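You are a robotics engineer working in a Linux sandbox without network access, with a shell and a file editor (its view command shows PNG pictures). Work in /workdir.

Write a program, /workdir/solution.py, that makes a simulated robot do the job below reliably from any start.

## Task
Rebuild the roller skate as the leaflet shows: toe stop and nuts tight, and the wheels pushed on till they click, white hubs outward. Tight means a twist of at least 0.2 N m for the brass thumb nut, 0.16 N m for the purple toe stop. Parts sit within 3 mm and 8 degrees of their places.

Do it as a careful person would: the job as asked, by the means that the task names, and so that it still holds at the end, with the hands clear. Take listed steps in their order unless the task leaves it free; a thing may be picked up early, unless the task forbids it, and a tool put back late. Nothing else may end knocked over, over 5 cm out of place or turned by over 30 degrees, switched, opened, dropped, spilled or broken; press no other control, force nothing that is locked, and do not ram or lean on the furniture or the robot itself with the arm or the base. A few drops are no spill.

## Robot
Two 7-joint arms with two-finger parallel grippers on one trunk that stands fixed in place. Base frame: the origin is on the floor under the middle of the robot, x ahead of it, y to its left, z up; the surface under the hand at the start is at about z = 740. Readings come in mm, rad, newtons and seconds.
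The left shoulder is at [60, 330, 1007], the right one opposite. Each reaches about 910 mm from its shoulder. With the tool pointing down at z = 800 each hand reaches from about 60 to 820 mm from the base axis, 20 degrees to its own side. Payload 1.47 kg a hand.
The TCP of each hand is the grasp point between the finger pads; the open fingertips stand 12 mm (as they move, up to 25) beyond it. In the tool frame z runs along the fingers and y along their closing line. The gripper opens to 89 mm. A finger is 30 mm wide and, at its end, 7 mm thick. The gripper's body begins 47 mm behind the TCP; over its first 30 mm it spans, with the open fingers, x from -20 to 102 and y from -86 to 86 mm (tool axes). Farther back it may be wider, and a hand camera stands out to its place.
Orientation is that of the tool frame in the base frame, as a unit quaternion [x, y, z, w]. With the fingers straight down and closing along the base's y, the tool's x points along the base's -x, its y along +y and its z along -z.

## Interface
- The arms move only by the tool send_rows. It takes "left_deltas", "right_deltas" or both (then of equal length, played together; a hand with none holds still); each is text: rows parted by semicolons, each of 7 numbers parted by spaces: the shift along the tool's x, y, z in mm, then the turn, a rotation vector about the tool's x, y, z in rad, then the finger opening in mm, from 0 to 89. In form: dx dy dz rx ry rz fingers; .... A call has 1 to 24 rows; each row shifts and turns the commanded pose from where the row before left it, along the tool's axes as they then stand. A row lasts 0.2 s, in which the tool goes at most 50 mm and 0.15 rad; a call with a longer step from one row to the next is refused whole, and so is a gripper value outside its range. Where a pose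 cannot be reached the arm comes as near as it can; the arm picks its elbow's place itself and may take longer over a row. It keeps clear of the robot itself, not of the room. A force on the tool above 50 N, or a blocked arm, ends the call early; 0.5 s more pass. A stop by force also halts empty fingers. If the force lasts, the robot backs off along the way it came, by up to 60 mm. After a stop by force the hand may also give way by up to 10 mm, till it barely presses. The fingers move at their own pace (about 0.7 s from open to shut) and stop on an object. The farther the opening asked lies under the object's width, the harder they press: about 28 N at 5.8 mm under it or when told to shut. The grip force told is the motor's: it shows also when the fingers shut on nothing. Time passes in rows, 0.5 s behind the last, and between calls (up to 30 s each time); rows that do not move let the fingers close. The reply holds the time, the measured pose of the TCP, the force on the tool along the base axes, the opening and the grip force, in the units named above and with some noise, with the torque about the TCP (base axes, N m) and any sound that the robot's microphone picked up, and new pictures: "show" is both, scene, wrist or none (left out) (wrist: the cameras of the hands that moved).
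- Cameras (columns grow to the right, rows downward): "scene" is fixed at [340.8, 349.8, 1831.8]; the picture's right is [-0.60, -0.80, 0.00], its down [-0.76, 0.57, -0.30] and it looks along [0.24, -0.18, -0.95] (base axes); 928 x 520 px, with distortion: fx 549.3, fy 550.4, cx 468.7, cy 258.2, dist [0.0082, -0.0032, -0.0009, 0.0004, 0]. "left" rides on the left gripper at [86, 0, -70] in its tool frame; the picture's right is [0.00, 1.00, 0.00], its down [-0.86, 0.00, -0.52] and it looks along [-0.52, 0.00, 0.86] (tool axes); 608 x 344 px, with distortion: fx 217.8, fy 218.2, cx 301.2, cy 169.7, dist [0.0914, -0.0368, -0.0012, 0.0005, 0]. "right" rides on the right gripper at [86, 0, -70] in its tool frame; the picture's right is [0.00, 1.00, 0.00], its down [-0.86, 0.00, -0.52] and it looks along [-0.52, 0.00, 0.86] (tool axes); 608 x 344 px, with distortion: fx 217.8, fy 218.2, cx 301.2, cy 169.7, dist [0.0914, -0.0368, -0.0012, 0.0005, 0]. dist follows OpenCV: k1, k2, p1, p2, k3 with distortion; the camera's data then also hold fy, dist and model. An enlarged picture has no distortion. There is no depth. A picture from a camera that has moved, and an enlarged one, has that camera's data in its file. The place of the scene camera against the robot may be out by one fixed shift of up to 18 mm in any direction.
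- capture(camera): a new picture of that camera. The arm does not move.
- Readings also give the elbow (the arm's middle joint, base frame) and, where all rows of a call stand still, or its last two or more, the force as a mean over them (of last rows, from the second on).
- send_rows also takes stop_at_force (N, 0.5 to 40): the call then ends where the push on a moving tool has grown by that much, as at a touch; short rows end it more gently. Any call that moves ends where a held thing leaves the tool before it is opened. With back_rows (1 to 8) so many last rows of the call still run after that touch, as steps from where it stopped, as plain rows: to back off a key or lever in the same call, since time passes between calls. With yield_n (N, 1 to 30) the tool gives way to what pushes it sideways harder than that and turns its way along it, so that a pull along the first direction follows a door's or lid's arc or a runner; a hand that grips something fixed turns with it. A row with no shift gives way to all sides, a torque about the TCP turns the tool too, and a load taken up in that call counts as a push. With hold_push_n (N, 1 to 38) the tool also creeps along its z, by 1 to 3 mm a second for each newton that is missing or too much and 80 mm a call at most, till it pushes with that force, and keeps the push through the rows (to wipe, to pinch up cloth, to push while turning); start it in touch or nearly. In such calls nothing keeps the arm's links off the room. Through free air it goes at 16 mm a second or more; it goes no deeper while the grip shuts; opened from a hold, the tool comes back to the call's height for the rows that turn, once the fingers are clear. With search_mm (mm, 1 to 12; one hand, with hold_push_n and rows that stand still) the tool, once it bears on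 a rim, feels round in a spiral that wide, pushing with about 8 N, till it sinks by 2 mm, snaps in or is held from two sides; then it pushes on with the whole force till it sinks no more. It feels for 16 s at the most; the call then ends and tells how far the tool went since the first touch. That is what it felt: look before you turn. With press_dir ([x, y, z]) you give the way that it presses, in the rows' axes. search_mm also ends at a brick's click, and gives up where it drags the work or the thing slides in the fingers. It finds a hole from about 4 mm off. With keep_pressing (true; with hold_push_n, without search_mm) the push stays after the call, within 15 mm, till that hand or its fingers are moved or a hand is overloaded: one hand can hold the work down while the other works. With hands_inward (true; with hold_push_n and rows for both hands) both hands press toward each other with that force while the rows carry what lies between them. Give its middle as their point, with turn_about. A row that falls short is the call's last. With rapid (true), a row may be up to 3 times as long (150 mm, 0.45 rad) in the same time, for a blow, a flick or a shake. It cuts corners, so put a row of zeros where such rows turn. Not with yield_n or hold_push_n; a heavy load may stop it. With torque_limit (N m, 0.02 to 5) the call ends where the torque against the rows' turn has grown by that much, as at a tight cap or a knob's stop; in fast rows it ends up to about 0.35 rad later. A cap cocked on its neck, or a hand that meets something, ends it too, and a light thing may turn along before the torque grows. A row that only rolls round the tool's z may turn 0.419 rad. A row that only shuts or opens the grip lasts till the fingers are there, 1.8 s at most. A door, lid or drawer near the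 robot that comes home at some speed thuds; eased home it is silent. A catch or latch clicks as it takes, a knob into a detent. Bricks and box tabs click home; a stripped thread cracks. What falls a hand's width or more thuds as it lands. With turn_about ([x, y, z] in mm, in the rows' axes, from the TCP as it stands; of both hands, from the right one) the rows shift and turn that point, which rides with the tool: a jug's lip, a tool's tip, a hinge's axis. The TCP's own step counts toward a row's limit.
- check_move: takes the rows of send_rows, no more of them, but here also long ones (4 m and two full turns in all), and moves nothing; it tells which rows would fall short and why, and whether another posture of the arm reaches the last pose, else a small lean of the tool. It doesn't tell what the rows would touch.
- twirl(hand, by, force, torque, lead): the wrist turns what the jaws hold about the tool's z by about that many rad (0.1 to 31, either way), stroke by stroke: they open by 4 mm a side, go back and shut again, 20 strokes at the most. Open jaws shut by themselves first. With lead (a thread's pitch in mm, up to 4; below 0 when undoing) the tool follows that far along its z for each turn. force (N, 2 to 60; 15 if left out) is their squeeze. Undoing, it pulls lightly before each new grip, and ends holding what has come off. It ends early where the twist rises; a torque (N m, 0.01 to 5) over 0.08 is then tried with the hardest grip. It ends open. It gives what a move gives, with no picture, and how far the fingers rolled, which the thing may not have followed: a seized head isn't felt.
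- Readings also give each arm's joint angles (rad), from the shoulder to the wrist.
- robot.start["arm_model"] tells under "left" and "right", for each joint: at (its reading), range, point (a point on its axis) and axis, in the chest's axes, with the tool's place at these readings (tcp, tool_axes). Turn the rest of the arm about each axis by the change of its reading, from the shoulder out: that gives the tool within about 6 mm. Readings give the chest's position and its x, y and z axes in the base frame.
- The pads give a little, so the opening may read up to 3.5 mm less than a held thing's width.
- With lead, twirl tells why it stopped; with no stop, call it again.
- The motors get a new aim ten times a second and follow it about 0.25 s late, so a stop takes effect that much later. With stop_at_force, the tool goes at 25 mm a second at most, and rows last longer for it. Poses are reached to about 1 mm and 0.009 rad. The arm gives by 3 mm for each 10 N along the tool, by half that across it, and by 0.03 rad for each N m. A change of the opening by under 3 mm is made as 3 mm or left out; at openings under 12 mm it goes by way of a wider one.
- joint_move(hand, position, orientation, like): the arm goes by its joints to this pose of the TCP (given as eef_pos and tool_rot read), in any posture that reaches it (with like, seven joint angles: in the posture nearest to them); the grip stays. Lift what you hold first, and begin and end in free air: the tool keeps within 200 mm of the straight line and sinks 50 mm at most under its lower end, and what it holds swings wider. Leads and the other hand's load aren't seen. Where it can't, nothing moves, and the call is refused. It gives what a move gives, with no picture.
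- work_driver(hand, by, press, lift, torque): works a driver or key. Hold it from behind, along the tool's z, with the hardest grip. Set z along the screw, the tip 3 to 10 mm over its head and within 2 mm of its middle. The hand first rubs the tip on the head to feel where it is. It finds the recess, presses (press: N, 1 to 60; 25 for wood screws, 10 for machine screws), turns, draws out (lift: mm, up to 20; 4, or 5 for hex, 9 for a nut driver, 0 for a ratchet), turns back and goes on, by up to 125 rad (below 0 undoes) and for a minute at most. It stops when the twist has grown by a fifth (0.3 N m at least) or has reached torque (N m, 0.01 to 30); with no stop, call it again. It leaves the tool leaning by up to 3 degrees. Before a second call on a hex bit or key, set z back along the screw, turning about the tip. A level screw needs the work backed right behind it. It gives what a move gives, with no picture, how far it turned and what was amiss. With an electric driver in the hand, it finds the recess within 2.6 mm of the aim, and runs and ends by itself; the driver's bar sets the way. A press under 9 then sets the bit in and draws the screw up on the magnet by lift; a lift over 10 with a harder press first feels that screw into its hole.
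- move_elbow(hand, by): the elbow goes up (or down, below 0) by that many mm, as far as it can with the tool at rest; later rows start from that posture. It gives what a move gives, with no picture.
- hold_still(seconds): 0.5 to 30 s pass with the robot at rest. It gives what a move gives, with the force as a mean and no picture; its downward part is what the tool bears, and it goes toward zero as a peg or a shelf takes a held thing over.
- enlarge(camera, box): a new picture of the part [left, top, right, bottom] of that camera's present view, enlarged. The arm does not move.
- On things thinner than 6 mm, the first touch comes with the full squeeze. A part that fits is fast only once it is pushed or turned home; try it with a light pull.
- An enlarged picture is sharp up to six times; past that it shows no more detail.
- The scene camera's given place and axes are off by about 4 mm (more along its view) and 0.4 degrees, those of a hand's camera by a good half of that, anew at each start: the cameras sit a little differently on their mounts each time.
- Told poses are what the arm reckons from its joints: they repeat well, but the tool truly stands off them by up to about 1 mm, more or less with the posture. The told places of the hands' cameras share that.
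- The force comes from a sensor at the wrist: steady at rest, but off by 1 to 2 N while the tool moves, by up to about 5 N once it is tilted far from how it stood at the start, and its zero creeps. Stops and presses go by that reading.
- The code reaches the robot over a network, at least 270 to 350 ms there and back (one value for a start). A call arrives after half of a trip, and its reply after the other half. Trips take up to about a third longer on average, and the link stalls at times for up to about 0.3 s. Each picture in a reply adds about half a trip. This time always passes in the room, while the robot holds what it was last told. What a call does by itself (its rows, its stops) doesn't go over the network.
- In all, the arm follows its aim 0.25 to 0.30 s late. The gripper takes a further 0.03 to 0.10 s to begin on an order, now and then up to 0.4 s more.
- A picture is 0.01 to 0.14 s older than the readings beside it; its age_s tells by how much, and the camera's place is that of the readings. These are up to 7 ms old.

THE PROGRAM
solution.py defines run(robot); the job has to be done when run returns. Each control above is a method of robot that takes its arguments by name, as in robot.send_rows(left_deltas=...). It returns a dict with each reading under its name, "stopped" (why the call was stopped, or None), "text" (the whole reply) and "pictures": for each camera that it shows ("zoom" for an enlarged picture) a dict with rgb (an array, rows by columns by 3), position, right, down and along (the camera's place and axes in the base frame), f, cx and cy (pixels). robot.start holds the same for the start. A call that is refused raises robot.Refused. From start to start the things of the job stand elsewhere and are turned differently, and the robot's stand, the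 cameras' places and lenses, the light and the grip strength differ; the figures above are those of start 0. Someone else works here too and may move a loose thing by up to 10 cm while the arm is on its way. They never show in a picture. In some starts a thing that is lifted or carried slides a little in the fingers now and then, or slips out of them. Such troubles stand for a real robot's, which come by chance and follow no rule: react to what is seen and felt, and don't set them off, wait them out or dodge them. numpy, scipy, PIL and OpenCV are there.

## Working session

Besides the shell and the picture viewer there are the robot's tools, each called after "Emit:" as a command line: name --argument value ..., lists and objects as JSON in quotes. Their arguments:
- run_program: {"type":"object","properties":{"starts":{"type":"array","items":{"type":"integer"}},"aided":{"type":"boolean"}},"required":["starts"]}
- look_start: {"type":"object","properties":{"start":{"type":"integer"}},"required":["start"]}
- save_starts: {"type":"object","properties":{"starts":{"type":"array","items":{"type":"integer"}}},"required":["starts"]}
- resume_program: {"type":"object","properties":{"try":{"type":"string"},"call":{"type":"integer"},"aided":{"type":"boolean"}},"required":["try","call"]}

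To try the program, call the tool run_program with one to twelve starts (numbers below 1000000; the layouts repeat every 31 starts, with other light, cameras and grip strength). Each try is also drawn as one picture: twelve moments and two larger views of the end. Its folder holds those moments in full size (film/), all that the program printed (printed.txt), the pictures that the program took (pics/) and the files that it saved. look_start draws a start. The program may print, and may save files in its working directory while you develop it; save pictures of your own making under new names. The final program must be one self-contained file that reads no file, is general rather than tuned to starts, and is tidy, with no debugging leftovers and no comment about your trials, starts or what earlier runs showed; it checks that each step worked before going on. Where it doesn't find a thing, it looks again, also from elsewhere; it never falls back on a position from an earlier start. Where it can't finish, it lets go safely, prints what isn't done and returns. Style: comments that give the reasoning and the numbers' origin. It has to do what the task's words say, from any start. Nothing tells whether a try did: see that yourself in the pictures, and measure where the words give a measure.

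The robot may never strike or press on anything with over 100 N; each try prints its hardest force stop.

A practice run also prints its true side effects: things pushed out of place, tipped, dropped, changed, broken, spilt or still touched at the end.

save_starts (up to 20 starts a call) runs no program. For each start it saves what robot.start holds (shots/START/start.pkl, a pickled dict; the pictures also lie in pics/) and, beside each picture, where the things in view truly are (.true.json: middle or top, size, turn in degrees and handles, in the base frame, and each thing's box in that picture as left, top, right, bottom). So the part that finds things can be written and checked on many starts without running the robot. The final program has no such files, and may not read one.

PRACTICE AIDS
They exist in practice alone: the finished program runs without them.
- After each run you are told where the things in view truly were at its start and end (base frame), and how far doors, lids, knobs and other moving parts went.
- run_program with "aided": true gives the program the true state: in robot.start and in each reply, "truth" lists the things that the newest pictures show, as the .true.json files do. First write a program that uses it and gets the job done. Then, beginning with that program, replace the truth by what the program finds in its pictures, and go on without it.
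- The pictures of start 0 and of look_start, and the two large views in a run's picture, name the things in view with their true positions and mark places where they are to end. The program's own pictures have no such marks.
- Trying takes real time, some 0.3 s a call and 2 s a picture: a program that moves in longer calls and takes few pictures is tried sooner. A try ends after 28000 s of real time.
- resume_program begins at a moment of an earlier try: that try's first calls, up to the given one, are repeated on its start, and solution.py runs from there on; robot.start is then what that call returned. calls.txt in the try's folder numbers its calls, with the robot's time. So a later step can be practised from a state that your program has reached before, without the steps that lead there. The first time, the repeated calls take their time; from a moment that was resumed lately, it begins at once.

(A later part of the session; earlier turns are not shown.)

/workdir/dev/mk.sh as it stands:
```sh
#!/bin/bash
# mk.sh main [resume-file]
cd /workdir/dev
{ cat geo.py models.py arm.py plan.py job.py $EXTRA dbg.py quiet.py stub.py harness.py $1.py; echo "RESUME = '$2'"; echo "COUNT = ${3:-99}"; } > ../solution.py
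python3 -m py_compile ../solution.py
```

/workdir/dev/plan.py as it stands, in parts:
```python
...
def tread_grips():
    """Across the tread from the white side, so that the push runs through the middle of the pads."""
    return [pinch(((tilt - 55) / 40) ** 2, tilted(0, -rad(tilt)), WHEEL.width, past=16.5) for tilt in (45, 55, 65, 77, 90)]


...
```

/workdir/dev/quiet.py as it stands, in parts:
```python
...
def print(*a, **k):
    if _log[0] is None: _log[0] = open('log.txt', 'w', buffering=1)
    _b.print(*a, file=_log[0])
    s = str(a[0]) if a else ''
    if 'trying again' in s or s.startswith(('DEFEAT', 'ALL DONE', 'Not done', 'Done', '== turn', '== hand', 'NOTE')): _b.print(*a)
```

```bash
cd /workdir/dev; sed -n 341,680p job.py; cat main.py dbg.py quiet.py stub.py harness.py e14.py e11.py brief.sh
```

```text
        usual = any(grip is plan.grip for grip in GRIPS[kind])
        if not usual and apply(tool, tips)[:, 2].min() < self.top_under(tool[:3, 3]) + 4.5:
            # To hold what lies this low, the tips must brush the top. They grow as they shut.
            arm.press(-Z, 3)
            arm.move(shifted(arm.aim, (fingertip(width) - fingertip(arm.gap) + 0.3) * Z))
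        arm.fingers(0)
        self.held, self.grip = part, plan.grip._replace(T=inverse(T) @ arm.T)
        if abs(arm.gap + 1 - width) > 3:
            gap = arm.gap
            self.release(SPREAD)
            raise Trouble(f'the fingers closed to {gap} mm on the {kind.name}')

    def release(self, room=LET_GO):
        arm, kind, self.held = self.busy, self.held.kind, None
        arm.fingers(self.grip.width + room)
        if drawn_back(kind, arm.aim).any():
            arm.move(shifted(arm.aim, drawn_back(kind, arm.aim)), step=11)

    def check_hold(self):
        part, part.near = self.held, self.busy.T[:3, 3]
        if self.busy.gap < 0.6 * self.grip.width - 1:
            self.held = None
            raise Trouble(f'the {part.kind.name} slipped out of the fingers')

    def carry(self, goal):
        """Takes the tool straight up, over the kingpins, and down to the goal."""
        arm = self.busy
        load = np.r_[apply(inverse(self.grip.T), self.held.kind.skin), skin(finger_solids(self.grip.width), 30)]

        def raised(T):
            return shifted(T, max(self.over_pins() + 18 - apply(T, load)[:, 2].min(), 0) * Z)
        start, end = raised(arm.aim), raised(goal)
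        # Half way it takes the turn of the joints' half way, so that the last joint never runs into its stop.
        half = arm.chain.forward((arm.joints + arm.chain.solve(end[None])[0]) / 2)[0][0]
        middle = raised(pose((start[:3, 3] + end[:3, 3]) / 2, half[:3, :3]))
        stopped = arm.move(shifted(arm.aim, 5 * Z), shifted(arm.aim, 18 * Z), start, middle, end, goal)
        self.check_hold()
        if stopped == OUT_OF_REACH:  # the arm has wound itself up on the way, and a joint move unwinds it
            self.rise(arm)
            arm.swing(shifted(end, max(self.high() - end[2, 3], 0) * Z))
            stopped = arm.move(goal)
            self.check_hold()
        if stopped:
            raise Trouble(f'the way with the {self.held.kind.name} ended early: {stopped}')

    def lay_down(self, slot):
        cost, rest = self.rest(self.busy, self.held, self.grip, slot)
        if cost == np.inf:
            raise Defeat(f'there is no place to put the {self.held.kind.name} down')
        print('  lay down', self.busy.name, round(cost, 2), rest[:3, 3], rest[2, :3])  #D
        self.carry(shifted(rest, 25 * Z) @ self.grip.T)
        self.busy.move(rest @ self.grip.T, stop_at_force=4)
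        self.held.near = rest[:3, 3]
        self.release()

    def hand_over(self, grip, meeting):
        """Holds the part out high over the table, where the other hand takes it by this grip."""
        giver, kind = self.busy, self.held.kind
        taker = next(arm for arm in self.arms if arm is not giver)
        giver.move(shifted(giver.aim, 5 * Z), shifted(giver.aim, 18 * Z), rest=False)
        for step in (self.rise, self.park, lambda arm: arm.swing(meeting @ self.grip.T)):
            step(giver)
            self.check_hold()
        T = self.measure_held(giver.look(apply(giver.T @ inverse(self.grip.T), 1.4 * kind.skin - 0.4 * kind.middle)))
        taker.fingers(grip.width + SPREAD)
        taker.swing(T @ grip.T @ pose(-130 * Z))
        if not taker.move(T @ grip.T, stop_at_force=5):
            taker.fingers(0)
        print('  handed', taker.gap, taker.force, giver.force, (inverse(T @ grip.T) @ taker.T)[:3, 3])  #D
        if abs(taker.gap + 1 - grip.width) < 3:
            giver.fingers(self.grip.width + LET_GO)
            idle, self.busy, self.grip = giver, taker, grip._replace(T=self.grip.T @ inverse(giver.T) @ taker.T)
        else:
            taker.fingers(grip.width + SPREAD)
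            idle = taker
        idle.move(idle.aim @ pose(-40 * Z), step=11, rest=False)
        idle.move(idle.aim @ pose(-90 * Z))
        for arm in (idle, self.busy):
            self.park(arm)
        self.check_hold()

    def turn_over(self, part, slot):
        """For a part that lies so that no grip suits its slot: lays it down in a handier way, by one hand or by both."""
        kind, options = part.kind, []
        grips = MORE_GRIPS[kind] + ODD_GRIPS[kind]
        for arm, other in (self.arms, self.arms[::-1]):
            plans = sorted((Plan(cost, arm, grip, T, None, 0.0) for grip, (cost, T) in zip(grips, self.picks(arm, part, grips))
                            if cost < np.inf), key=first)
            for plan in sorted(plans, key=lambda plan: plan.cost + awkwardness(ups_within_reach(plan.grip)[0]))[:6]:
                options.append((plan.cost + self.rest(arm, part, plan.grip, slot)[0], plan, None))
            for plan in plans[:4]:
                cost, grip, meeting = self.meeting(arm, other, kind, plan.grip)
                if cost < np.inf:
                    options.append((plan.cost + cost + self.rest(other, part, grip, slot)[0], plan, (grip, meeting)))
        cost, plan, passing = min(options, key=first, default=(np.inf, None, None))
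        if cost == np.inf:
            raise Defeat(f'a {kind.name} lies where the fingers cannot get at it')
        print(f'== turn over {kind.name}: {plan.arm.name} cost {cost:.2f} w {plan.grip.width} z {(plan.pick @ plan.grip.T)[:3, 2]}', 'hand' if passing else '')  #D
        self.take(part, plan)
        if passing:
            self.hand_over(*passing)
        self.lay_down(slot)

    # ------------------------------------------------------------ fitting

    def sight_pose(self, slot, turn):
        """The tool's pose with the part just off the pin, and shifted aside till the camera sees the pin's end."""
        seat, grip = self.seat(slot), self.grip.T
        near = shifted(seat @ turn, (slot.entry + 12) * seat[:3, 2])
        rim = apply(seat, slot.pin_end + circle(np.zeros(3), np.eye(3), 7, 3)[0])
        forward = unit(np.cross((near @ grip)[:3, 1], seat[:3, 2]))
        for aside in range(0, 37, 3):
            for angle in (0, 0.5, -0.5, 1, -1, 1.57, -1.57, math.pi):
                T = shifted(near, aside * spin(angle * seat[:3, 2]) @ forward)
                view = self.busy.view_from(T @ grip)
                if not any(s.hides(view.eye, rim).any() for s in slot.kind.shape.placed(T) + view.screens):
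                    return T @ grip
        return near @ grip

    def measure_held(self, view):
        """Mostly a part sits as it was gripped. If it has slid, then between the pads and round their middle."""
        arm, kind = self.busy, self.held.kind
        guess, (_, closing, along) = arm.T @ inverse(self.grip.T), arm.T[:3, :3].T
        guesses = [guess] + [T for _, T in search(kind.shape, guess, view, 8, across=view.axes[2])]
        score, T = best_fit(kind.shape, guesses, [view], (1.5, 1.5, 0.15, 0.004, 0.004, 0.004), axes=view.axes.T)
        pads = arm.T[:3, 3] + (fingertip(arm.gap) - 8) * along
        guesses = [shifted(turned(guess, tilt * closing, pads), -sag * Z)
                   for tilt in np.arange(-0.4, 0.41, 0.1) for sag in (0, 6)]
        roll = 0.15 if kind is TRUCK else 0.03
        if kind is TRUCK:  # its tube can roll as well
            guesses = [turned(G, a * G[:3, 1], apply(G, AXLE)) for G in guesses for a in (-0.25, 0, 0.25)]
        slid = recognise(kind.shape, guesses, [view], 10, (4, 0.5, 4, roll, 0.15, roll), across=view.axes[2],
                         axes=arm.T[:3, :3], pull=14)
        print('  held', round(score, 2), (inverse(guess) @ T)[:3, 3], deg(inverse(guess) @ T), 'slid', round(slid[0], 2), (inverse(guess) @ slid[1])[:3, 3], deg(inverse(guess) @ slid[1]))  #D
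        if slid[0] > score + 0.1:  # the extra freedom alone gains up to 0.05, a tilt of 5 degrees 0.14 or more
            score, T = slid
        if score < 0.25:
            save_fit('unseen ' + kind.name, view, [(kind.shape, T)])  #D
            raise Trouble(f'the {kind.name} is not to be made out in the hand')
        self.grip = self.grip._replace(T=inverse(T) @ arm.T)
        return T

    def sight(self, slot):
        """Measures the held part and its pin in one picture, so that the errors of arm and camera cancel."""
        arm, kind, seat = self.busy, slot.kind, self.seat(slot)
        shape, host = (TRUCK.shape, slot.host.part.T) if slot.host else (SKATE, self.skate)
        points = [apply(arm.T @ inverse(self.grip.T), kind.skin) + 7 * d for d in (X, -X, Y, -Y)]
        points += [around(apply(seat, slot.pin_end), 16)] + [around(host[:3, 3], 18)] * (kind is WHEEL)
        view = arm.look(np.concatenate(points))
        T = self.measure_held(view)
        screens = kind.shape.placed(T) + [s for p in self.parts if p.slot not in (None, slot.host) for s in p.solids()]
        guesses = [host] + [G for _, G in search(shape, host, view, 4, screens)]
        host_score, host = best_fit(shape, guesses, [view], (2, 2, 1.5, 0.002, 0.002, 0.01), screens)
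        seat = host @ slot.T
        pin_score, pin = best_fit(slot.pin, [seat], [view], (0.7, 0.7, 0.1, FIXED, FIXED, FIXED), screens,
                                  pull=6, axes=seat[:3, :3])
        print('  host', round(host_score, 2), seat[:3, 3] - self.seat(slot)[:3, 3], 'pin', round(pin_score, 2), pin[:3, 3] - seat[:3, 3]); save_fit('sight ' + slot.name, view, [(kind.shape, T), (shape, host, screens), (slot.pin, pin, screens)], f'{host_score:.2f} {pin_score:.2f}')  #D
        return pin if pin_score > 0.3 else seat

    def slide_on(self, slot, turn):
        """Slides the held part along its pin till it bears on its seat or thread; returns the seat as sighted."""
        arm = self.busy
        self.carry(self.sight_pose(slot, turn))
        for _ in range(3):
            seat = self.sight(slot) @ turn
            held, out = inverse(self.grip.T), seat[:3, 2]
            stopped = arm.move(*[shifted(seat, (slot.entry + h) * out) @ self.grip.T for h in (9, 3)], step=8)
            self.check_hold()
            if stopped:
                break
            # Heights are measured to about 1.5 mm. A thread begins at the pin's end; a wheel clicks in the last 2 mm.
            enough = slot.entry + 1.5 if slot.kind in THREADS else 4 if slot.kind is WHEEL else 2.5
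            short = np.inf
            if slot.kind not in THREADS:
                short = (inverse(seat) @ arm.press(-out, int(slot.entry / 3) + 6) @ held)[2, 3]
                print('  pressed', round(short, 2), (inverse(seat) @ arm.T @ held)[:3, 3])  #D
                self.check_hold()
            if short > enough:  # it is caught on a rim, or has to be centred on its thread: feel round
                short = (inverse(seat) @ arm.press(-out, 2, search_mm=3) @ held)[2, 3]
                print('  felt', round(short, 2), (inverse(seat) @ arm.T @ held)[:3, 3])  #D
                self.check_hold()
            # A ring that sticks well down its pin is canted by the fingers, and will drop once they let go.
            if short <= enough or slot.kind in (WASHER, ORANGE, BLUE) and short < slot.entry - 6:
                return seat
            arm.move(shifted(arm.aim, (slot.entry + 12 - short) * out), self.sight_pose(slot, turn), step=8)
            self.check_hold()
        raise Trouble(f'the {slot.kind.name} does not go onto its pin')

    def twist(self, axis, readings):
        """The torque that the hand bears about an upright line, from the last reading and some more.

        One reading has 0.02 N m of noise.
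        """
        arm, found = self.busy, []
        for more in range(readings, -1, -1):
            found.append(arm.torque[2] + np.cross(arm.T[:3, 3] - axis, arm.force)[2] / 1000)
            if more:
                arm.send([np.zeros(6)])
        return np.mean(found)

    def tighten(self, kind, axis, arc):
        """Grips a snug part and turns it in small steps; returns the highest twist, and the angle.

        The robot's own torque stop springs back, so the twist is read at rest. At about 0.3 N m the pads
        start to roll over the nut's facets, and it falls again.
        """
        arm, enough = self.busy, THREADS[kind].twist + 0.11
        zero, free = self.twist(axis, 3), arm.force
        arm.fingers(0)
        self.check_hold()
        angle, felt, peak = 0.0, 0.0, 0.0
        while peak < enough and angle < min(arc, 0.9) - 0.05 and (peak < 0.15 or felt > peak - 0.05):
            arm.move(shifted(turned(arm.aim, -0.05 * Z, axis), 0.2 * (arm.force - free)))  # it gives way sideways
            angle, felt = angle + 0.05, self.twist(axis, 1) - zero
            peak = max(peak, felt)
            print('   step', round(angle, 3), round(felt, 3), arm.force - free, arm.gap)  #D
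        arm.fingers(kind.width + LET_GO)
        drift = self.twist(axis, 3) - zero
        print('  tightened', round(peak, 3), 'drift', round(drift, 3), round(angle, 2))  #D
        return peak - drift / 2, angle

    def screw(self, slot, plan, seat):
        """Clockwise strokes about the pin: quick ones till the part is snug, then slow ones to the twist."""
        arm, kind, axis, grip = plan.arm, slot.kind, seat[:3, 3], self.grip.T
        tight, pitch, height = THREADS[kind]

        def turn(begin, end, step, press=0.0, **options):
            angles = np.linspace(begin, end, math.ceil(abs(end - begin) / step + 0.01) + 1)[1:]
            # The hand follows the thread down, but keeps the fingertips off what lies under the part.
            heights = np.maximum(height - pitch * np.maximum(angles - begin, 0) / (2 * math.pi), 1.2) - press
            return arm.move(*[shifted(turned(seat, -a * Z, axis), h * Z) @ grip for a, h in zip(angles, heights)],
                            turn=step + 0.01, **options)

        snug, start, peaks = False, 0.0, []
        for _ in range(math.ceil((height / pitch + 3) * 2 * math.pi / plan.arc) + 6):
            if snug:
                peak, angle = self.tighten(kind, axis, plan.arc - start)
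                snug, angle = peak > 0.08, start + angle
                peaks += [peak] * snug
                # A margin for the noise, unless several grips on other facets could do no better.
                if peak > tight + 0.06 or len(peaks) == 6:
                    break
            else:
                arm.fingers(0)
                self.check_hold()
                snug = bool(turn(0, plan.arc, 0.13 if height > pitch else 0.08, 1.0, torque_limit=0.14))
                from_middle = (inverse(seat) @ arm.T @ inverse(grip))[:3, :3] @ spin(plan.arc / 2 * Z)
                angle = plan.arc / 2 - rotvec_of(from_middle)[2]
                print('  stroke', round(height, 2), snug, round(math.degrees(angle)), (inverse(seat) @ arm.T @ inverse(grip))[:3, 3], 'F', arm.force, arm.gap)  #D
                arm.fingers(kind.width + LET_GO)
            height, grip = height - pitch * angle / (2 * math.pi), plan.grip.T
            start = 0.21 * (len(peaks) % 3) * snug  # the nut has ten facets: a third of one further each time
            turn(angle + 0.01, start, 0.28, rapid=True)
        return max(peaks, default=0.0) > tight + 0.02

    def push_home(self, out):
        """Pushes against `out` harder step by step till it clicks, giving way to what pushes back sideways."""
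        arm = self.busy
        start, free, clicks = arm.T[:3, 3], arm.force, arm.clicks
        for _ in range(24):
            push = arm.force @ out
            sideways = arm.force - push * out
            print('  push', round((start - arm.T[:3, 3]) @ out, 2), round(push, 1), sideways)  #D
            if (arm.clicks > clicks and not PROBE) or push > 43 or (start - arm.T[:3, 3]) @ out > 6:
                break
            # The arm gives 0.3 to 1 mm a newton, so a step stays under the robot's own stop at 50 N.
            step = min(4 if np.linalg.norm(sideways) < 4 else 2, 0.3 * (48 - push))
            arm.move(shifted(arm.aim, 0.45 * sideways - step * out))
        arm.move(arm.T)
        arm.ease(free)
        return arm.clicks > clicks

    def push_with_fingertips(self, seat):
        """For a wheel that is stiffer than the pads can hold (about 35 N): the shut fingers' corner on its hub."""
        arm, out, R = self.busy, seat[:3, 2], self.busy.aim[:3, :3]
        arm.move(shifted(arm.aim, 20 * out))
        arm.fingers(0)
        on_hub = pose(apply(seat, (0, 0, WHEEL.height / 2)) - R @ (15, 0, fingertip(0)), R)
        arm.move(shifted(on_hub, 12 * out), step=11)
        arm.press(-out, 10)
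        clicked = self.push_home(out)
        arm.move(shifted(arm.aim, 15 * out))
        arm.fingers(WHEEL.width + LET_GO)
        return clicked

    def let_go(self, slot, seat):
        self.release()
        self.busy.move(shifted(self.busy.aim, (35 if slot.kind is WHEEL else 30) * seat[:3, 2]), step=11)

    def check_seated(self, slot, part, seat):
        """Sees in a picture that the part sits in its place."""
        kind = slot.kind
        view = self.busy.look(np.concatenate([apply(seat, kind.skin) + 5 * d for d in (X, -X, Y, -Y)]))
        screens = self.assembly()
        guesses = [seat] + [T for _, T in search(kind.shape, seat, view, 5, screens)]
        score, T = best_fit(kind.shape, guesses, [view], (2, 2, 2, 0.03, 0.03, 0.03), screens)
        print('  seated', round(score, 2), (inverse(seat) @ T)[:3, 3], deg(inverse(seat) @ T)); save_fit('seated ' + slot.name, view, [(kind.shape, T, screens)], f'{score:.2f}')  #D
        if not slot.fast and (score < 0.28 or np.linalg.norm(T[:3, 3] - seat[:3, 3]) > 5):
            raise Trouble(f'the {kind.name} is not on its pin')
        part.T, part.slot, slot.part = T if kind is TRUCK else seat, slot, part

    def attempt(self, slot):
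        for part in self.parts:
            if part.T is None:
                self.hunt(part, [self.seat(slot) @ pose(out * Z) for out in np.linspace(0, slot.entry, 4)])
        part, plan = self.choose(slot, GRIPS[slot.kind])
        if plan.cost > 20:
            part, plan = self.choose(slot, MORE_GRIPS[slot.kind])
        if plan.cost == np.inf:
            self.turn_over(part, slot)
            return
        print(f'== {slot.name}: {plan.arm.name} cost {plan.cost:.2f} from {part.T[:3, 3]} z {(plan.pick @ plan.grip.T)[:3, 2]} -> {(self.seat(slot) @ plan.place @ plan.grip.T)[:3, 2]} arc {math.degrees(plan.arc):.0f}')  #D
        self.take(part, plan)
        seat = self.slide_on(slot, plan.place)
        if slot.kind in THREADS:
            slot.fast = self.screw(slot, plan, seat)
        elif slot.kind is WHEEL:
            slot.fast = self.push_home(seat[:3, 2])
        self.let_go(slot, seat)
        if slot.kind is WHEEL and not slot.fast:
            slot.fast = self.push_with_fingertips(seat)
        self.check_seated(slot, part, seat)

    def fill(self, slot):
        self.failed = []
        for _ in range(8):
            try:
                if self.held:  # after a mishap
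                    self.lay_down(slot)
                self.attempt(slot)
            except Trouble as trouble:
                print(f'{slot.name}: {trouble}; trying again')
            if slot.part:
                return
        raise Defeat(f'the {slot.name} could not be fitted')

def run(robot):
    RESUME = find_checkpoint(robot)
    if RESUME:
        job = restore(robot, RESUME)
    else:
        job = Job(Counting(robot, robot.start, 0))
        job.survey()
    try:
        for slot in job.slots:
            if not slot.part:
                checkpoint(job)
                job.fill(slot)
        checkpoint(job)
        print('ALL DONE', [s.name for s in job.slots if (s.kind in THREADS or s.kind is WHEEL) and not s.fast])
    except Defeat as why:
        print('DEFEAT', why)
    job.use(None)


import pickle, os, time as _time
np.set_printoptions(precision=2, suppress=True, linewidth=200)
TRACE = [True]
_n = [0]
_seen = set()
def trace(arm, reply):
    if not TRACE[0] or not hasattr(arm, 'aim'): return
    import inspect
    names = [f.function for f in inspect.stack(0)[2:6]]
    names = [n for n in names if n not in ('send', 'run', '<module>')][:3]
    extra = [l for l in reply['text'].split('\n') if not l.startswith(('left_', 'right_', 'time', 'chest', 'left joints allow', 'right joints allow'))]
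    print(f"{reply['time']:.1f} {arm.name[0]} {'<'.join(names)} p{arm.T[:3,3].round(1)} F{arm.force} M{arm.torque} g{arm.gap} q{' '.join('%.1f' % v for v in arm.joints)}", *extra)
def save_fit(name, view, items, note=''):
    im = view.rgb.copy()
    for it in items:
        _, uv, n = view.outline(it[0], it[1], it[2] if len(it) > 2 else (), spacing=6)
        for u in uv[view.inside(uv)]:
            cv2.circle(im, tuple(int(round(a * 16)) for a in u), 14, (0, 255, 0), -1, cv2.LINE_AA, 4)
    cv2.putText(im, note, (4, im.shape[0] - 6), 0, 0.45, (255, 255, 0), 1, cv2.LINE_AA)
    _n[0] += 1
    pickle.dump((view.rgb, view.eye, view.axes, view.f, view.centre, view.dist, [(s.T, s.half, s.is_round) for s in view.screens], [it[1] for it in items]), open(f'v{_n[0]:03d}_{name}.pkl'.replace(' ', '_'), 'wb'))
    cv2.imwrite(f'f{_n[0]:03d}_{name}.jpg'.replace(' ', '_'), im[..., ::-1], [cv2.IMWRITE_JPEG_QUALITY, 88])
def deg(R): return np.degrees(rotvec_of(R[:3, :3]))

import builtins as _b
_log = [None]
def print(*a, **k):
    if _log[0] is None: _log[0] = open('log.txt', 'w', buffering=1)
    _b.print(*a, file=_log[0])
    s = str(a[0]) if a else ''
    if 'trying again' in s or s.startswith(('DEFEAT', 'ALL DONE', 'Not done', 'Done', '== turn', '== hand', 'NOTE')): _b.print(*a)

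def stub_survey(job, start):
    import json, glob
    L = {}
    for f in glob.glob(f'/workdir/shots/{start}/pics/*.true.json'):
        for t in json.load(open(f))['things']: L[(t['name'], tuple(t['centre']))] = t
    job.skate = pose((718.8, 109.7, 902)) if start != 19 else pose((580, -425, 900.3), spin(rad(-43) * Z))
    nuts = [np.array(k[1]) for k in L if k[0] == 'brass thumb nut']; blues = [np.array(k[1]) for k in L if k[0] == 'blue cushion']
    for b in blues:
        n = min(nuts, key=lambda n: np.linalg.norm(n - b)); side = 1 if (inverse(job.skate) @ np.r_[b, 1])[1] > 0 else -1
        T = pose((b[0], b[1], 750), spin((bearing(n - b) - side * math.pi / 2) * Z))
        parts, shape = board_layout(side)
        job.boards.append(T); job.fixtures += shape.placed(T); job.parts += [Part(k, T @ P) for k, P in parts]
    job.parts.append(Part(TOE_STOP, pose((528, -20, 755)) if start != 19 else pose((380, -400, 755))))

HOLD = False
PROBE = False
class Counting:
    def __init__(self, robot, start, n): self._r, self.start, self.n = robot, start, n
    def __getattr__(self, name):
        f = getattr(self._r, name)
        if name == 'Refused': return f
        def call(**kw):
            self.n += 1
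            return f(**kw)
        return call
KINDS = {k.name: k for k in (WASHER, ORANGE, BLUE, NUT, TOE_STOP, WHEEL, TRUCK)}
def checkpoint(job):
    st = dict(n=job.robot.n, start=job.robot.start, skate=job.skate, fixtures=[(s.T, s.half, s.is_round) for s in job.fixtures], boards=job.boards,
              parts=[(p.kind.name, p.T, job.slots.index(p.slot) if p.slot else None, p.home, p.near) for p in job.parts],
              arms=[(a.aim, a.mount, a.opening) for a in job.arms], busy=job.arms.index(job.busy) if job.busy else None)
    pickle.dump(st, open(f'ck{job.robot.n}.pkl', 'wb')); print('CHECKPOINT', job.robot.n)
def restore(robot, file, live=True):
    st = pickle.load(open(file, 'rb'))
    job = Job(Counting(robot, st['start'], st['n']))
    job.skate = st['skate']
    if 'boards' not in st:
        stub_survey(job, 0); job.skate = st['skate']
        st['parts'] = [p + (q.home, q.near) for p, q in zip(st['parts'], job.parts)]; job.parts = []
    else:
        job.boards = st['boards']
        for T, side in zip(job.boards, (1, -1)): job.fixtures += board_layout(side)[1].placed(T)
    for name, T, k, home, near in st['parts']:
        p = Part(KINDS[name], home); job.parts.append(p); p.T, p.near = T, near
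        if k is not None: p.slot = job.slots[k]; p.slot.part = p
    for a, s in zip(job.arms, st['arms']):
        a.aim, a.mount, a.opening = s
        if live: a.send([np.zeros(6)])
    job.busy = None if st['busy'] is None else job.arms[st['busy']]
    return job
def find_checkpoint(robot):
    import glob
    if robot.start['time'] < 1: return ''
    best = []
    for f in glob.glob('/workdir/runs/*/ck*.pkl'):
        n = int(f.split('ck')[-1][:-4])
        try: lines = open(os.path.dirname(f) + '/calls.txt').read().splitlines()
        except OSError: continue
        t = [float(l.split()[1]) for l in lines if l.split()[0] == str(n)]
        if t and abs(t[0] - robot.start['time']) < 1:
            st = pickle.load(open(f, 'rb'))
            best.append((sum(np.linalg.norm(a[0][:3, 3] - robot.start[s + '_eef_pos']) for a, s in zip(st['arms'], ('left', 'right'))) + abs(t[0] - robot.start['time']), f))
    print('resuming', min(best))
    return min(best)[1]

import random
def truth_near(job, part):
    r = job.robot.capture(camera=job.busy.name)
    if 'truth' not in r: return
    L = r['truth']['things'] if isinstance(r['truth'], dict) else r['truth']
    L = [t for t in L if part.kind.name.split()[-1] in t['name']]
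    if L and part.T is not None:
        t = min(L, key=lambda t: np.linalg.norm(np.array(t['centre']) - part.T[:3, 3]))
        print('NOTE found', part.kind.name, part.T[:3, 3].round(), 'up', part.T[2, :3].round(2), 'true', t['centre'], t.get('tilt'))
_hunt, _carry = Job.hunt, Job.carry
def hunt(self, part, *a):
    _hunt(self, part, *a); truth_near(self, part)
def carry(self, goal):
    if not DROP: return _carry(self, goal)
    DROP.pop(); arm, part = self.busy, self.held
    h, a, tilt = RNG.uniform(90, 220), RNG.uniform(0, 6.3), RNG.uniform(0, 0.5)
    inward = (self.skate[:3, 3] - arm.aim[:3, 3]) * (1, 1, 0) * RNG.uniform(0, 0.25)
    top = shifted(turned(arm.aim, tilt * spin(a * Z)[:, 0], arm.aim[:3, 3]), h * Z + inward * (h > 190))
    arm.move(shifted(arm.aim, 5 * Z), shifted(arm.aim, 18 * Z), shifted(arm.aim, 60 * Z), top)
    print('NOTE drop', part.kind.name, arm.T[:3, 3].round(), round(tilt, 2))
    arm.fingers(part.kind.width + 25); arm.fingers(0); self.check_hold()
def run(robot):
    global DROP, RNG
    Job.hunt, Job.carry = hunt, carry
    DROP = []
    ck = find_checkpoint(robot)
    if ck: job = restore(robot, ck)
    else:
        job = Job(Counting(robot, robot.start, 0)); job.survey()
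    try:
        for slot in [s for s in job.slots if not s.part][:COUNT]:
            checkpoint(job)
            RNG = random.Random(int(job.boards[0][0, 3] / 5) * 100 + job.slots.index(slot))
            DROP = [1]
            job.fill(slot)
        checkpoint(job)
        print('ALL DONE', [s.name for s in job.slots if (s.kind in THREADS or s.kind is WHEEL) and not s.fast])
    except Defeat as why:
        print('DEFEAT', why)
    job.use(None)

def run(robot):
    job = restore(robot, find_checkpoint(robot))
    todo = [s for s in job.slots if not s.part][:COUNT]
    try:
        for slot in todo:
            checkpoint(job)
            job.fill(slot)
        checkpoint(job)
    except Defeat as why:
        print('DEFEAT', why)
    job.use(None)
#!/bin/bash
# brief.sh run : log without the per-call trace
grep -v -E '^[0-9]+\.[0-9] [lr] |^  push |^  hub' /workdir/runs/$1/log.txt | sed 's/array//g; s/  */ /g' | cut -c1-190
```

```bash
cd /workdir/dev; sed -i 's/WHEEL.width, past=16.5)/WHEEL.width, past=18)/' plan.py; python3 - <<'E'
import math
print(18-(math.sqrt(55**2-18**2)-30))
E
./mk.sh main ""; nproc; free -g; df -h /workdir | tail -1; ls ../runs | tail -20
```

```text
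-3.9711458407451303
2
               total        used        free      shared  buff/cache   available
Mem:               3           0           3           0           0           3
Swap:              0           0           0
/dev/vda        252G  2.9G   79G   4% /
021_start1
021_start2
022_start1
022_start2
022_start3
022_start4
023_start4
024_start2
025_start19
025_start5
025_start6
025_start7
025_start8
025_start9
026_start5
027_start9
028_start10
028_start11
028_start12
028_start13
```

Emit:
run_program --starts '[10,11,12,13,14,15]'

```text
start 10: the program crashed; ended at 150 s after 84 calls; force stops 0; side effects: none; picture: runs/029_start10/film.png
truly, at the start (base frame, mm): steel washer middle [669.0, 278.0, 760.0], turned -103.0 degrees; orange cushion middle [682.0, 332.0, 756.0], turned -103.0 degrees; blue cushion middle [694.0, 386.0, 755.0], turned -103.0 degrees; steel washer middle [706.0, 439.0, 760.0], turned -103.0 degrees; skate truck middle [608.0, 475.0, 773.0], turned -13.0 degrees; steel washer middle [740.0, -112.0, 760.0], turned -80.0 degrees; orange cushion middle [750.0, -166.0, 756.0], turned -80.0 degrees; blue cushion middle [760.0, -220.0, 755.0], turned -80.0 degrees; steel washer middle [769.0, -274.0, 760.0], turned -80.0 degrees; skate truck middle [669.0, -305.0, 773.0], turned 10.0 degrees; pink wheel middle [566.0, 299.0, 780.0], turned -80.0 degrees; pink wheel middle [581.0, 365.0, 780.0], turned -80.0 degrees; brass thumb nut middle [719.0, 496.0, 755.0], turned -103.0 degrees; pink wheel middle [637.0, -127.0, 780.0], turned -103.0 degrees; pink wheel middle [648.0, -194.0, 780.0], turned -103.0 degrees; brass thumb nut middle [779.0, -332.0, 755.0], turned -80.0 degrees
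truly, at the end (base frame, mm): steel washer middle [669.0, 278.0, 760.0], turned -103.0 degrees; orange cushion middle [682.0, 332.0, 756.0], turned -103.0 degrees; blue cushion middle [694.0, 386.0, 755.0], turned -103.0 degrees; steel washer middle [706.0, 439.0, 760.0], turned -103.0 degrees; skate truck middle [608.0, 475.0, 773.0], turned -13.0 degrees; steel washer middle [740.0, -112.0, 760.0], turned -80.0 degrees; orange cushion middle [750.0, -166.0, 756.0], turned -80.0 degrees; blue cushion middle [760.0, -220.0, 755.0], turned -80.0 degrees; steel washer middle [769.0, -274.0, 760.0], turned -80.0 degrees; skate truck middle [669.0, -305.0, 773.0], turned 10.0 degrees; pink wheel middle [566.0, 299.0, 780.0], turned -80.0 degrees; pink wheel middle [581.0, 365.0, 780.0], turned -80.0 degrees; brass thumb nut middle [719.0, 496.0, 755.0], turned -103.0 degrees; pink wheel middle [637.0, -127.0, 780.0], turned -103.0 degrees; pink wheel middle [648.0, -194.0, 780.0], turned -103.0 degrees; brass thumb nut middle [779.0, -332.0, 755.0], turned -80.0 degrees
Traceback (most recent call last):
  File "solution.py", line 1830, in run
    job.fill(slot)
    ~~~~~~~~^^^^^^
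  File "solution.py", line 1715, in fill
    self.attempt(slot)
    ~~~~~~~~~~~~^^^^^^
  File "solution.py", line 1701, in attempt
    slot.fast = self.screw(slot, plan, seat)
                ~~~~~~~~~~^^^^^^^^^^^^^^^^^^
  File "solution.py", line 1624, in screw
    peaks += [peak] * snug
             ~~~~~~~^~~~~~
TypeError: can't multiply sequence by non-int of type 'numpy.bool'

start 11: the program crashed; ended at 211 s after 91 calls; force stops 0; side effects: none; picture: runs/029_start11/film.png
truly, at the start (base frame, mm): steel washer middle [694.0, 231.0, 760.0], turned -94.0 degrees; orange cushion middle [698.0, 285.0, 756.0], turned -94.0 degrees; blue cushion middle [702.0, 340.0, 755.0], turned -94.0 degrees; steel washer middle [705.0, 395.0, 760.0], turned -94.0 degrees; skate truck middle [603.0, 415.0, 773.0], turned -4.0 degrees; steel washer middle [693.0, -113.0, 760.0], turned -90.0 degrees; orange cushion middle [693.0, -168.0, 756.0], turned -90.0 degrees; blue cushion middle [694.0, -223.0, 755.0], turned -90.0 degrees; steel washer middle [694.0, -278.0, 760.0], turned -90.0 degrees; skate truck middle [590.0, -292.0, 773.0], turned 0.0 degrees; pink wheel middle [589.0, 235.0, 780.0], turned -71.0 degrees; pink wheel middle [594.0, 303.0, 780.0], turned -72.0 degrees; brass thumb nut middle [709.0, 453.0, 755.0], turned -94.0 degrees; pink wheel middle [588.0, -111.0, 780.0], turned -112.0 degrees; pink wheel middle [588.0, -179.0, 780.0], turned -112.0 degrees; brass thumb nut middle [694.0, -336.0, 755.0], turned -90.0 degrees
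truly, at the end (base frame, mm): steel washer middle [694.0, 231.0, 760.0], turned -94.0 degrees; orange cushion middle [698.0, 285.0, 756.0], turned -94.0 degrees; blue cushion middle [702.0, 340.0, 755.0], turned -94.0 degrees; steel washer middle [705.0, 395.0, 760.0], turned -94.0 degrees; skate truck middle [603.0, 415.0, 773.0], turned -4.0 degrees; steel washer middle [693.0, -113.0, 760.0], turned -90.0 degrees; orange cushion middle [693.0, -168.0, 756.0], turned -90.0 degrees; blue cushion middle [694.0, -223.0, 755.0], turned -90.0 degrees; steel washer middle [694.0, -278.0, 760.0], turned -90.0 degrees; skate truck middle [590.0, -292.0, 773.0], turned 0.0 degrees; pink wheel middle [589.0, 235.0, 780.0], turned -71.0 degrees; pink wheel middle [594.0, 303.0, 780.0], turned -72.0 degrees; brass thumb nut middle [709.0, 453.0, 755.0], turned -94.0 degrees; pink wheel middle [588.0, -111.0, 780.0], turned -112.0 degrees; pink wheel middle [588.0, -179.0, 780.0], turned -112.0 degrees; brass thumb nut middle [694.0, -336.0, 755.0], turned -90.0 degrees
Traceback (most recent call last):
  File "solution.py", line 1830, in run
    job.fill(slot)
    ~~~~~~~~^^^^^^
  File "solution.py", line 1715, in fill
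    self.attempt(slot)
    ~~~~~~~~~~~~^^^^^^
  File "solution.py", line 1701, in attempt
    slot.fast = self.screw(slot, plan, seat)
                ~~~~~~~~~~^^^^^^^^^^^^^^^^^^
  File "solution.py", line 1624, in screw
    peaks += [peak] * snug
             ~~~~~~~^~~~~~
TypeError: can't multiply sequence by non-int of type 'numpy.bool'

start 12: the program crashed; ended at 248 s after 108 calls; force stops 0; side effects: none; picture: runs/029_start12/film.png
truly, at the start (base frame, mm): steel washer middle [643.0, 185.0, 760.0], turned -100.0 degrees; orange cushion middle [652.0, 240.0, 756.0], turned -100.0 degrees; blue cushion middle [662.0, 294.0, 755.0], turned -100.0 degrees; steel washer middle [671.0, 348.0, 760.0], turned -100.0 degrees; skate truck middle [571.0, 379.0, 773.0], turned -10.0 degrees; steel washer middle [797.0, -55.0, 760.0], turned -93.0 degrees; orange cushion middle [793.0, -109.0, 756.0], turned -93.0 degrees; blue cushion middle [790.0, -164.0, 755.0], turned -93.0 degrees; steel washer middle [787.0, -219.0, 760.0], turned -93.0 degrees; skate truck middle [683.0, -226.0, 773.0], turned -3.0 degrees; pink wheel middle [539.0, 200.0, 780.0], turned -30.0 degrees; pink wheel middle [550.0, 267.0, 780.0], turned -30.0 degrees; brass thumb nut middle [681.0, 405.0, 755.0], turned -100.0 degrees; pink wheel middle [692.0, -46.0, 780.0], turned -116.0 degrees; pink wheel middle [688.0, -113.0, 780.0], turned -116.0 degrees; brass thumb nut middle [784.0, -277.0, 755.0], turned -93.0 degrees
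truly, at the end (base frame, mm): steel washer middle [643.0, 185.0, 760.0], turned -100.0 degrees; orange cushion middle [652.0, 240.0, 756.0], turned -100.0 degrees; blue cushion middle [662.0, 294.0, 755.0], turned -100.0 degrees; steel washer middle [671.0, 348.0, 760.0], turned -100.0 degrees; skate truck middle [571.0, 379.0, 773.0], turned -10.0 degrees; steel washer middle [797.0, -55.0, 760.0], turned -93.0 degrees; orange cushion middle [793.0, -109.0, 756.0], turned -93.0 degrees; blue cushion middle [790.0, -164.0, 755.0], turned -93.0 degrees; steel washer middle [787.0, -219.0, 760.0], turned -93.0 degrees; skate truck middle [683.0, -226.0, 773.0], turned -3.0 degrees; pink wheel middle [539.0, 200.0, 780.0], turned -30.0 degrees; pink wheel middle [550.0, 267.0, 780.0], turned -30.0 degrees; brass thumb nut middle [681.0, 405.0, 755.0], turned -100.0 degrees; pink wheel middle [692.0, -46.0, 780.0], turned -116.0 degrees; pink wheel middle [688.0, -113.0, 780.0], turned -116.0 degrees; brass thumb nut middle [784.0, -277.0, 755.0], turned -93.0 degrees
toe stop: the fingers closed to 0.0 mm on the toe stop; trying again
Traceback (most recent call last):
  File "solution.py", line 1830, in run
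    job.fill(slot)
    ~~~~~~~~^^^^^^
  File "solution.py", line 1715, in fill
    self.attempt(slot)
    ~~~~~~~~~~~~^^^^^^
  File "solution.py", line 1701, in attempt
    slot.fast = self.screw(slot, plan, seat)
                ~~~~~~~~~~^^^^^^^^^^^^^^^^^^
  File "solution.py", line 1624, in screw
    peaks += [peak] * snug
             ~~~~~~~^~~~~~
TypeError: can't multiply sequence by non-int of type 'numpy.bool'

start 13: the program crashed; ended at 253 s after 104 calls; force stops 0; side effects: none; picture: runs/029_start13/film.png
truly, at the start (base frame, mm): steel washer middle [695.0, 264.0, 760.0], turned -95.0 degrees; orange cushion middle [700.0, 319.0, 756.0], turned -95.0 degrees; blue cushion middle [705.0, 374.0, 755.0], turned -95.0 degrees; steel washer middle [709.0, 428.0, 760.0], turned -95.0 degrees; skate truck middle [607.0, 450.0, 773.0], turned -5.0 degrees; steel washer middle [749.0, -12.0, 760.0], turned -85.0 degrees; orange cushion middle [754.0, -67.0, 756.0], turned -85.0 degrees; blue cushion middle [759.0, -121.0, 755.0], turned -85.0 degrees; steel washer middle [763.0, -176.0, 760.0], turned -85.0 degrees; skate truck middle [661.0, -199.0, 773.0], turned 5.0 degrees; pink wheel middle [590.0, 270.0, 780.0], turned -72.0 degrees; pink wheel middle [596.0, 337.0, 780.0], turned -72.0 degrees; brass thumb nut middle [714.0, 486.0, 755.0], turned -95.0 degrees; pink wheel middle [644.0, -18.0, 780.0], turned -107.0 degrees; pink wheel middle [650.0, -86.0, 780.0], turned -107.0 degrees; brass thumb nut middle [769.0, -234.0, 755.0], turned -85.0 degrees
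truly, at the end (base frame, mm): steel washer middle [695.0, 264.0, 760.0], turned -95.0 degrees; orange cushion middle [700.0, 319.0, 756.0], turned -95.0 degrees; blue cushion middle [705.0, 374.0, 755.0], turned -95.0 degrees; steel washer middle [709.0, 428.0, 760.0], turned -95.0 degrees; skate truck middle [607.0, 450.0, 773.0], turned -5.0 degrees; steel washer middle [749.0, -12.0, 760.0], turned -85.0 degrees; orange cushion middle [754.0, -67.0, 756.0], turned -85.0 degrees; blue cushion middle [759.0, -121.0, 755.0], turned -85.0 degrees; steel washer middle [763.0, -176.0, 760.0], turned -85.0 degrees; skate truck middle [661.0, -199.0, 773.0], turned 5.0 degrees; pink wheel middle [590.0, 270.0, 780.0], turned -72.0 degrees; pink wheel middle [596.0, 337.0, 780.0], turned -72.0 degrees; brass thumb nut middle [714.0, 486.0, 755.0], turned -95.0 degrees; pink wheel middle [644.0, -18.0, 780.0], turned -107.0 degrees; pink wheel middle [650.0, -86.0, 780.0], turned -107.0 degrees; brass thumb nut middle [769.0, -234.0, 755.0], turned -85.0 degrees
toe stop: the toe stop is not where it was; trying again
Traceback (most recent call last):
  File "solution.py", line 1830, in run
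    job.fill(slot)
    ~~~~~~~~^^^^^^
  File "solution.py", line 1715, in fill
    self.attempt(slot)
    ~~~~~~~~~~~~^^^^^^
  File "solution.py", line 1701, in attempt
    slot.fast = self.screw(slot, plan, seat)
                ~~~~~~~~~~^^^^^^^^^^^^^^^^^^
  File "solution.py", line 1624, in screw
    peaks += [peak] * snug
             ~~~~~~~^~~~~~
TypeError: can't multiply sequence by non-int of type 'numpy.bool'

start 14: the program crashed; ended at 157 s after 86 calls; force stops 0; side effects: none; picture: runs/029_start14/film.png
truly, at the start (base frame, mm): steel washer middle [705.0, 254.0, 760.0], turned -85.0 degrees; orange cushion middle [699.0, 309.0, 756.0], turned -85.0 degrees; blue cushion middle [694.0, 364.0, 755.0], turned -85.0 degrees; steel washer middle [689.0, 419.0, 760.0], turned -85.0 degrees; skate truck middle [584.0, 422.0, 773.0], turned 5.0 degrees; steel washer middle [731.0, -48.0, 760.0], turned -81.0 degrees; orange cushion middle [740.0, -102.0, 756.0], turned -81.0 degrees; blue cushion middle [749.0, -157.0, 755.0], turned -81.0 degrees; steel washer middle [758.0, -211.0, 760.0], turned -81.0 degrees; skate truck middle [658.0, -241.0, 773.0], turned 9.0 degrees; pink wheel middle [600.0, 241.0, 780.0], turned -62.0 degrees; pink wheel middle [594.0, 309.0, 780.0], turned -62.0 degrees; brass thumb nut middle [683.0, 476.0, 755.0], turned -85.0 degrees; pink wheel middle [627.0, -62.0, 780.0], turned -103.0 degrees; pink wheel middle [638.0, -129.0, 780.0], turned -103.0 degrees; brass thumb nut middle [768.0, -268.0, 755.0], turned -81.0 degrees
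truly, at the end (base frame, mm): steel washer middle [705.0, 254.0, 760.0], turned -85.0 degrees; orange cushion middle [699.0, 309.0, 756.0], turned -85.0 degrees; blue cushion middle [694.0, 364.0, 755.0], turned -85.0 degrees; steel washer middle [689.0, 419.0, 760.0], turned -85.0 degrees; skate truck middle [584.0, 422.0, 773.0], turned 5.0 degrees; steel washer middle [731.0, -48.0, 760.0], turned -81.0 degrees; orange cushion middle [740.0, -102.0, 756.0], turned -81.0 degrees; blue cushion middle [749.0, -157.0, 755.0], turned -81.0 degrees; steel washer middle [758.0, -211.0, 760.0], turned -81.0 degrees; skate truck middle [658.0, -241.0, 773.0], turned 9.0 degrees; pink wheel middle [600.0, 241.0, 780.0], turned -62.0 degrees; pink wheel middle [594.0, 309.0, 780.0], turned -62.0 degrees; brass thumb nut middle [683.0, 476.0, 755.0], turned -85.0 degrees; pink wheel middle [627.0, -62.0, 780.0], turned -103.0 degrees; pink wheel middle [638.0, -129.0, 780.0], turned -103.0 degrees; brass thumb nut middle [768.0, -268.0, 755.0], turned -81.0 degrees
Traceback (most recent call last):
  File "solution.py", line 1830, in run
    job.fill(slot)
    ~~~~~~~~^^^^^^
  File "solution.py", line 1715, in fill
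    self.attempt(slot)
    ~~~~~~~~~~~~^^^^^^
  File "solution.py", line 1701, in attempt
    slot.fast = self.screw(slot, plan, seat)
                ~~~~~~~~~~^^^^^^^^^^^^^^^^^^
  File "solution.py", line 1624, in screw
    peaks += [peak] * snug
             ~~~~~~~^~~~~~
TypeError: can't multiply sequence by non-int of type 'numpy.bool'

start 15: the program crashed; ended at 272 s after 142 calls; force stops 0; side effects: none; picture: runs/029_start15/film.png
truly, at the start (base frame, mm): steel washer middle [676.0, 204.0, 760.0], turned -101.0 degrees; orange cushion middle [687.0, 258.0, 756.0], turned -101.0 degrees; blue cushion middle [698.0, 312.0, 755.0], turned -101.0 degrees; steel washer middle [709.0, 366.0, 760.0], turned -101.0 degrees; skate truck middle [610.0, 399.0, 773.0], turned -11.0 degrees; steel washer middle [743.0, -160.0, 760.0], turned -113.0 degrees; orange cushion middle [721.0, -211.0, 756.0], turned -113.0 degrees; blue cushion middle [699.0, -261.0, 755.0], turned -113.0 degrees; steel washer middle [677.0, -312.0, 760.0], turned -113.0 degrees; skate truck middle [577.0, -283.0, 773.0], turned -23.0 degrees; pink wheel middle [573.0, 222.0, 780.0], turned -79.0 degrees; pink wheel middle [586.0, 289.0, 780.0], turned -79.0 degrees; brass thumb nut middle [720.0, 423.0, 755.0], turned -101.0 degrees; pink wheel middle [647.0, -116.0, 780.0], turned -136.0 degrees; pink wheel middle [621.0, -179.0, 780.0], turned -136.0 degrees; brass thumb nut middle [655.0, -365.0, 755.0], turned -113.0 degrees
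truly, at the end (base frame, mm): steel washer middle [676.0, 204.0, 760.0], turned -101.0 degrees; orange cushion middle [687.0, 258.0, 756.0], turned -101.0 degrees; blue cushion middle [698.0, 312.0, 755.0], turned -101.0 degrees; steel washer middle [709.0, 366.0, 760.0], turned -101.0 degrees; skate truck middle [610.0, 399.0, 773.0], turned -11.0 degrees; steel washer middle [743.0, -160.0, 760.0], turned -113.0 degrees; orange cushion middle [721.0, -211.0, 756.0], turned -113.0 degrees; blue cushion middle [699.0, -261.0, 755.0], turned -113.0 degrees; steel washer middle [677.0, -312.0, 760.0], turned -113.0 degrees; skate truck middle [577.0, -283.0, 773.0], turned -23.0 degrees; pink wheel middle [573.0, 222.0, 780.0], turned -79.0 degrees; pink wheel middle [586.0, 289.0, 780.0], turned -79.0 degrees; brass thumb nut middle [720.0, 423.0, 755.0], turned -101.0 degrees; pink wheel middle [647.0, -116.0, 780.0], turned -136.0 degrees; pink wheel middle [621.0, -179.0, 780.0], turned -136.0 degrees; brass thumb nut middle [655.0, -365.0, 755.0], turned -113.0 degrees
Traceback (most recent call last):
  File "solution.py", line 1830, in run
    job.fill(slot)
    ~~~~~~~~^^^^^^
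  File "solution.py", line 1715, in fill
    self.attempt(slot)
    ~~~~~~~~~~~~^^^^^^
  File "solution.py", line 1701, in attempt
    slot.fast = self.screw(slot, plan, seat)
                ~~~~~~~~~~^^^^^^^^^^^^^^^^^^
  File "solution.py", line 1624, in screw
    peaks += [peak] * snug
             ~~~~~~~^~~~~~
TypeError: can't multiply sequence by non-int of type 'numpy.bool'
```

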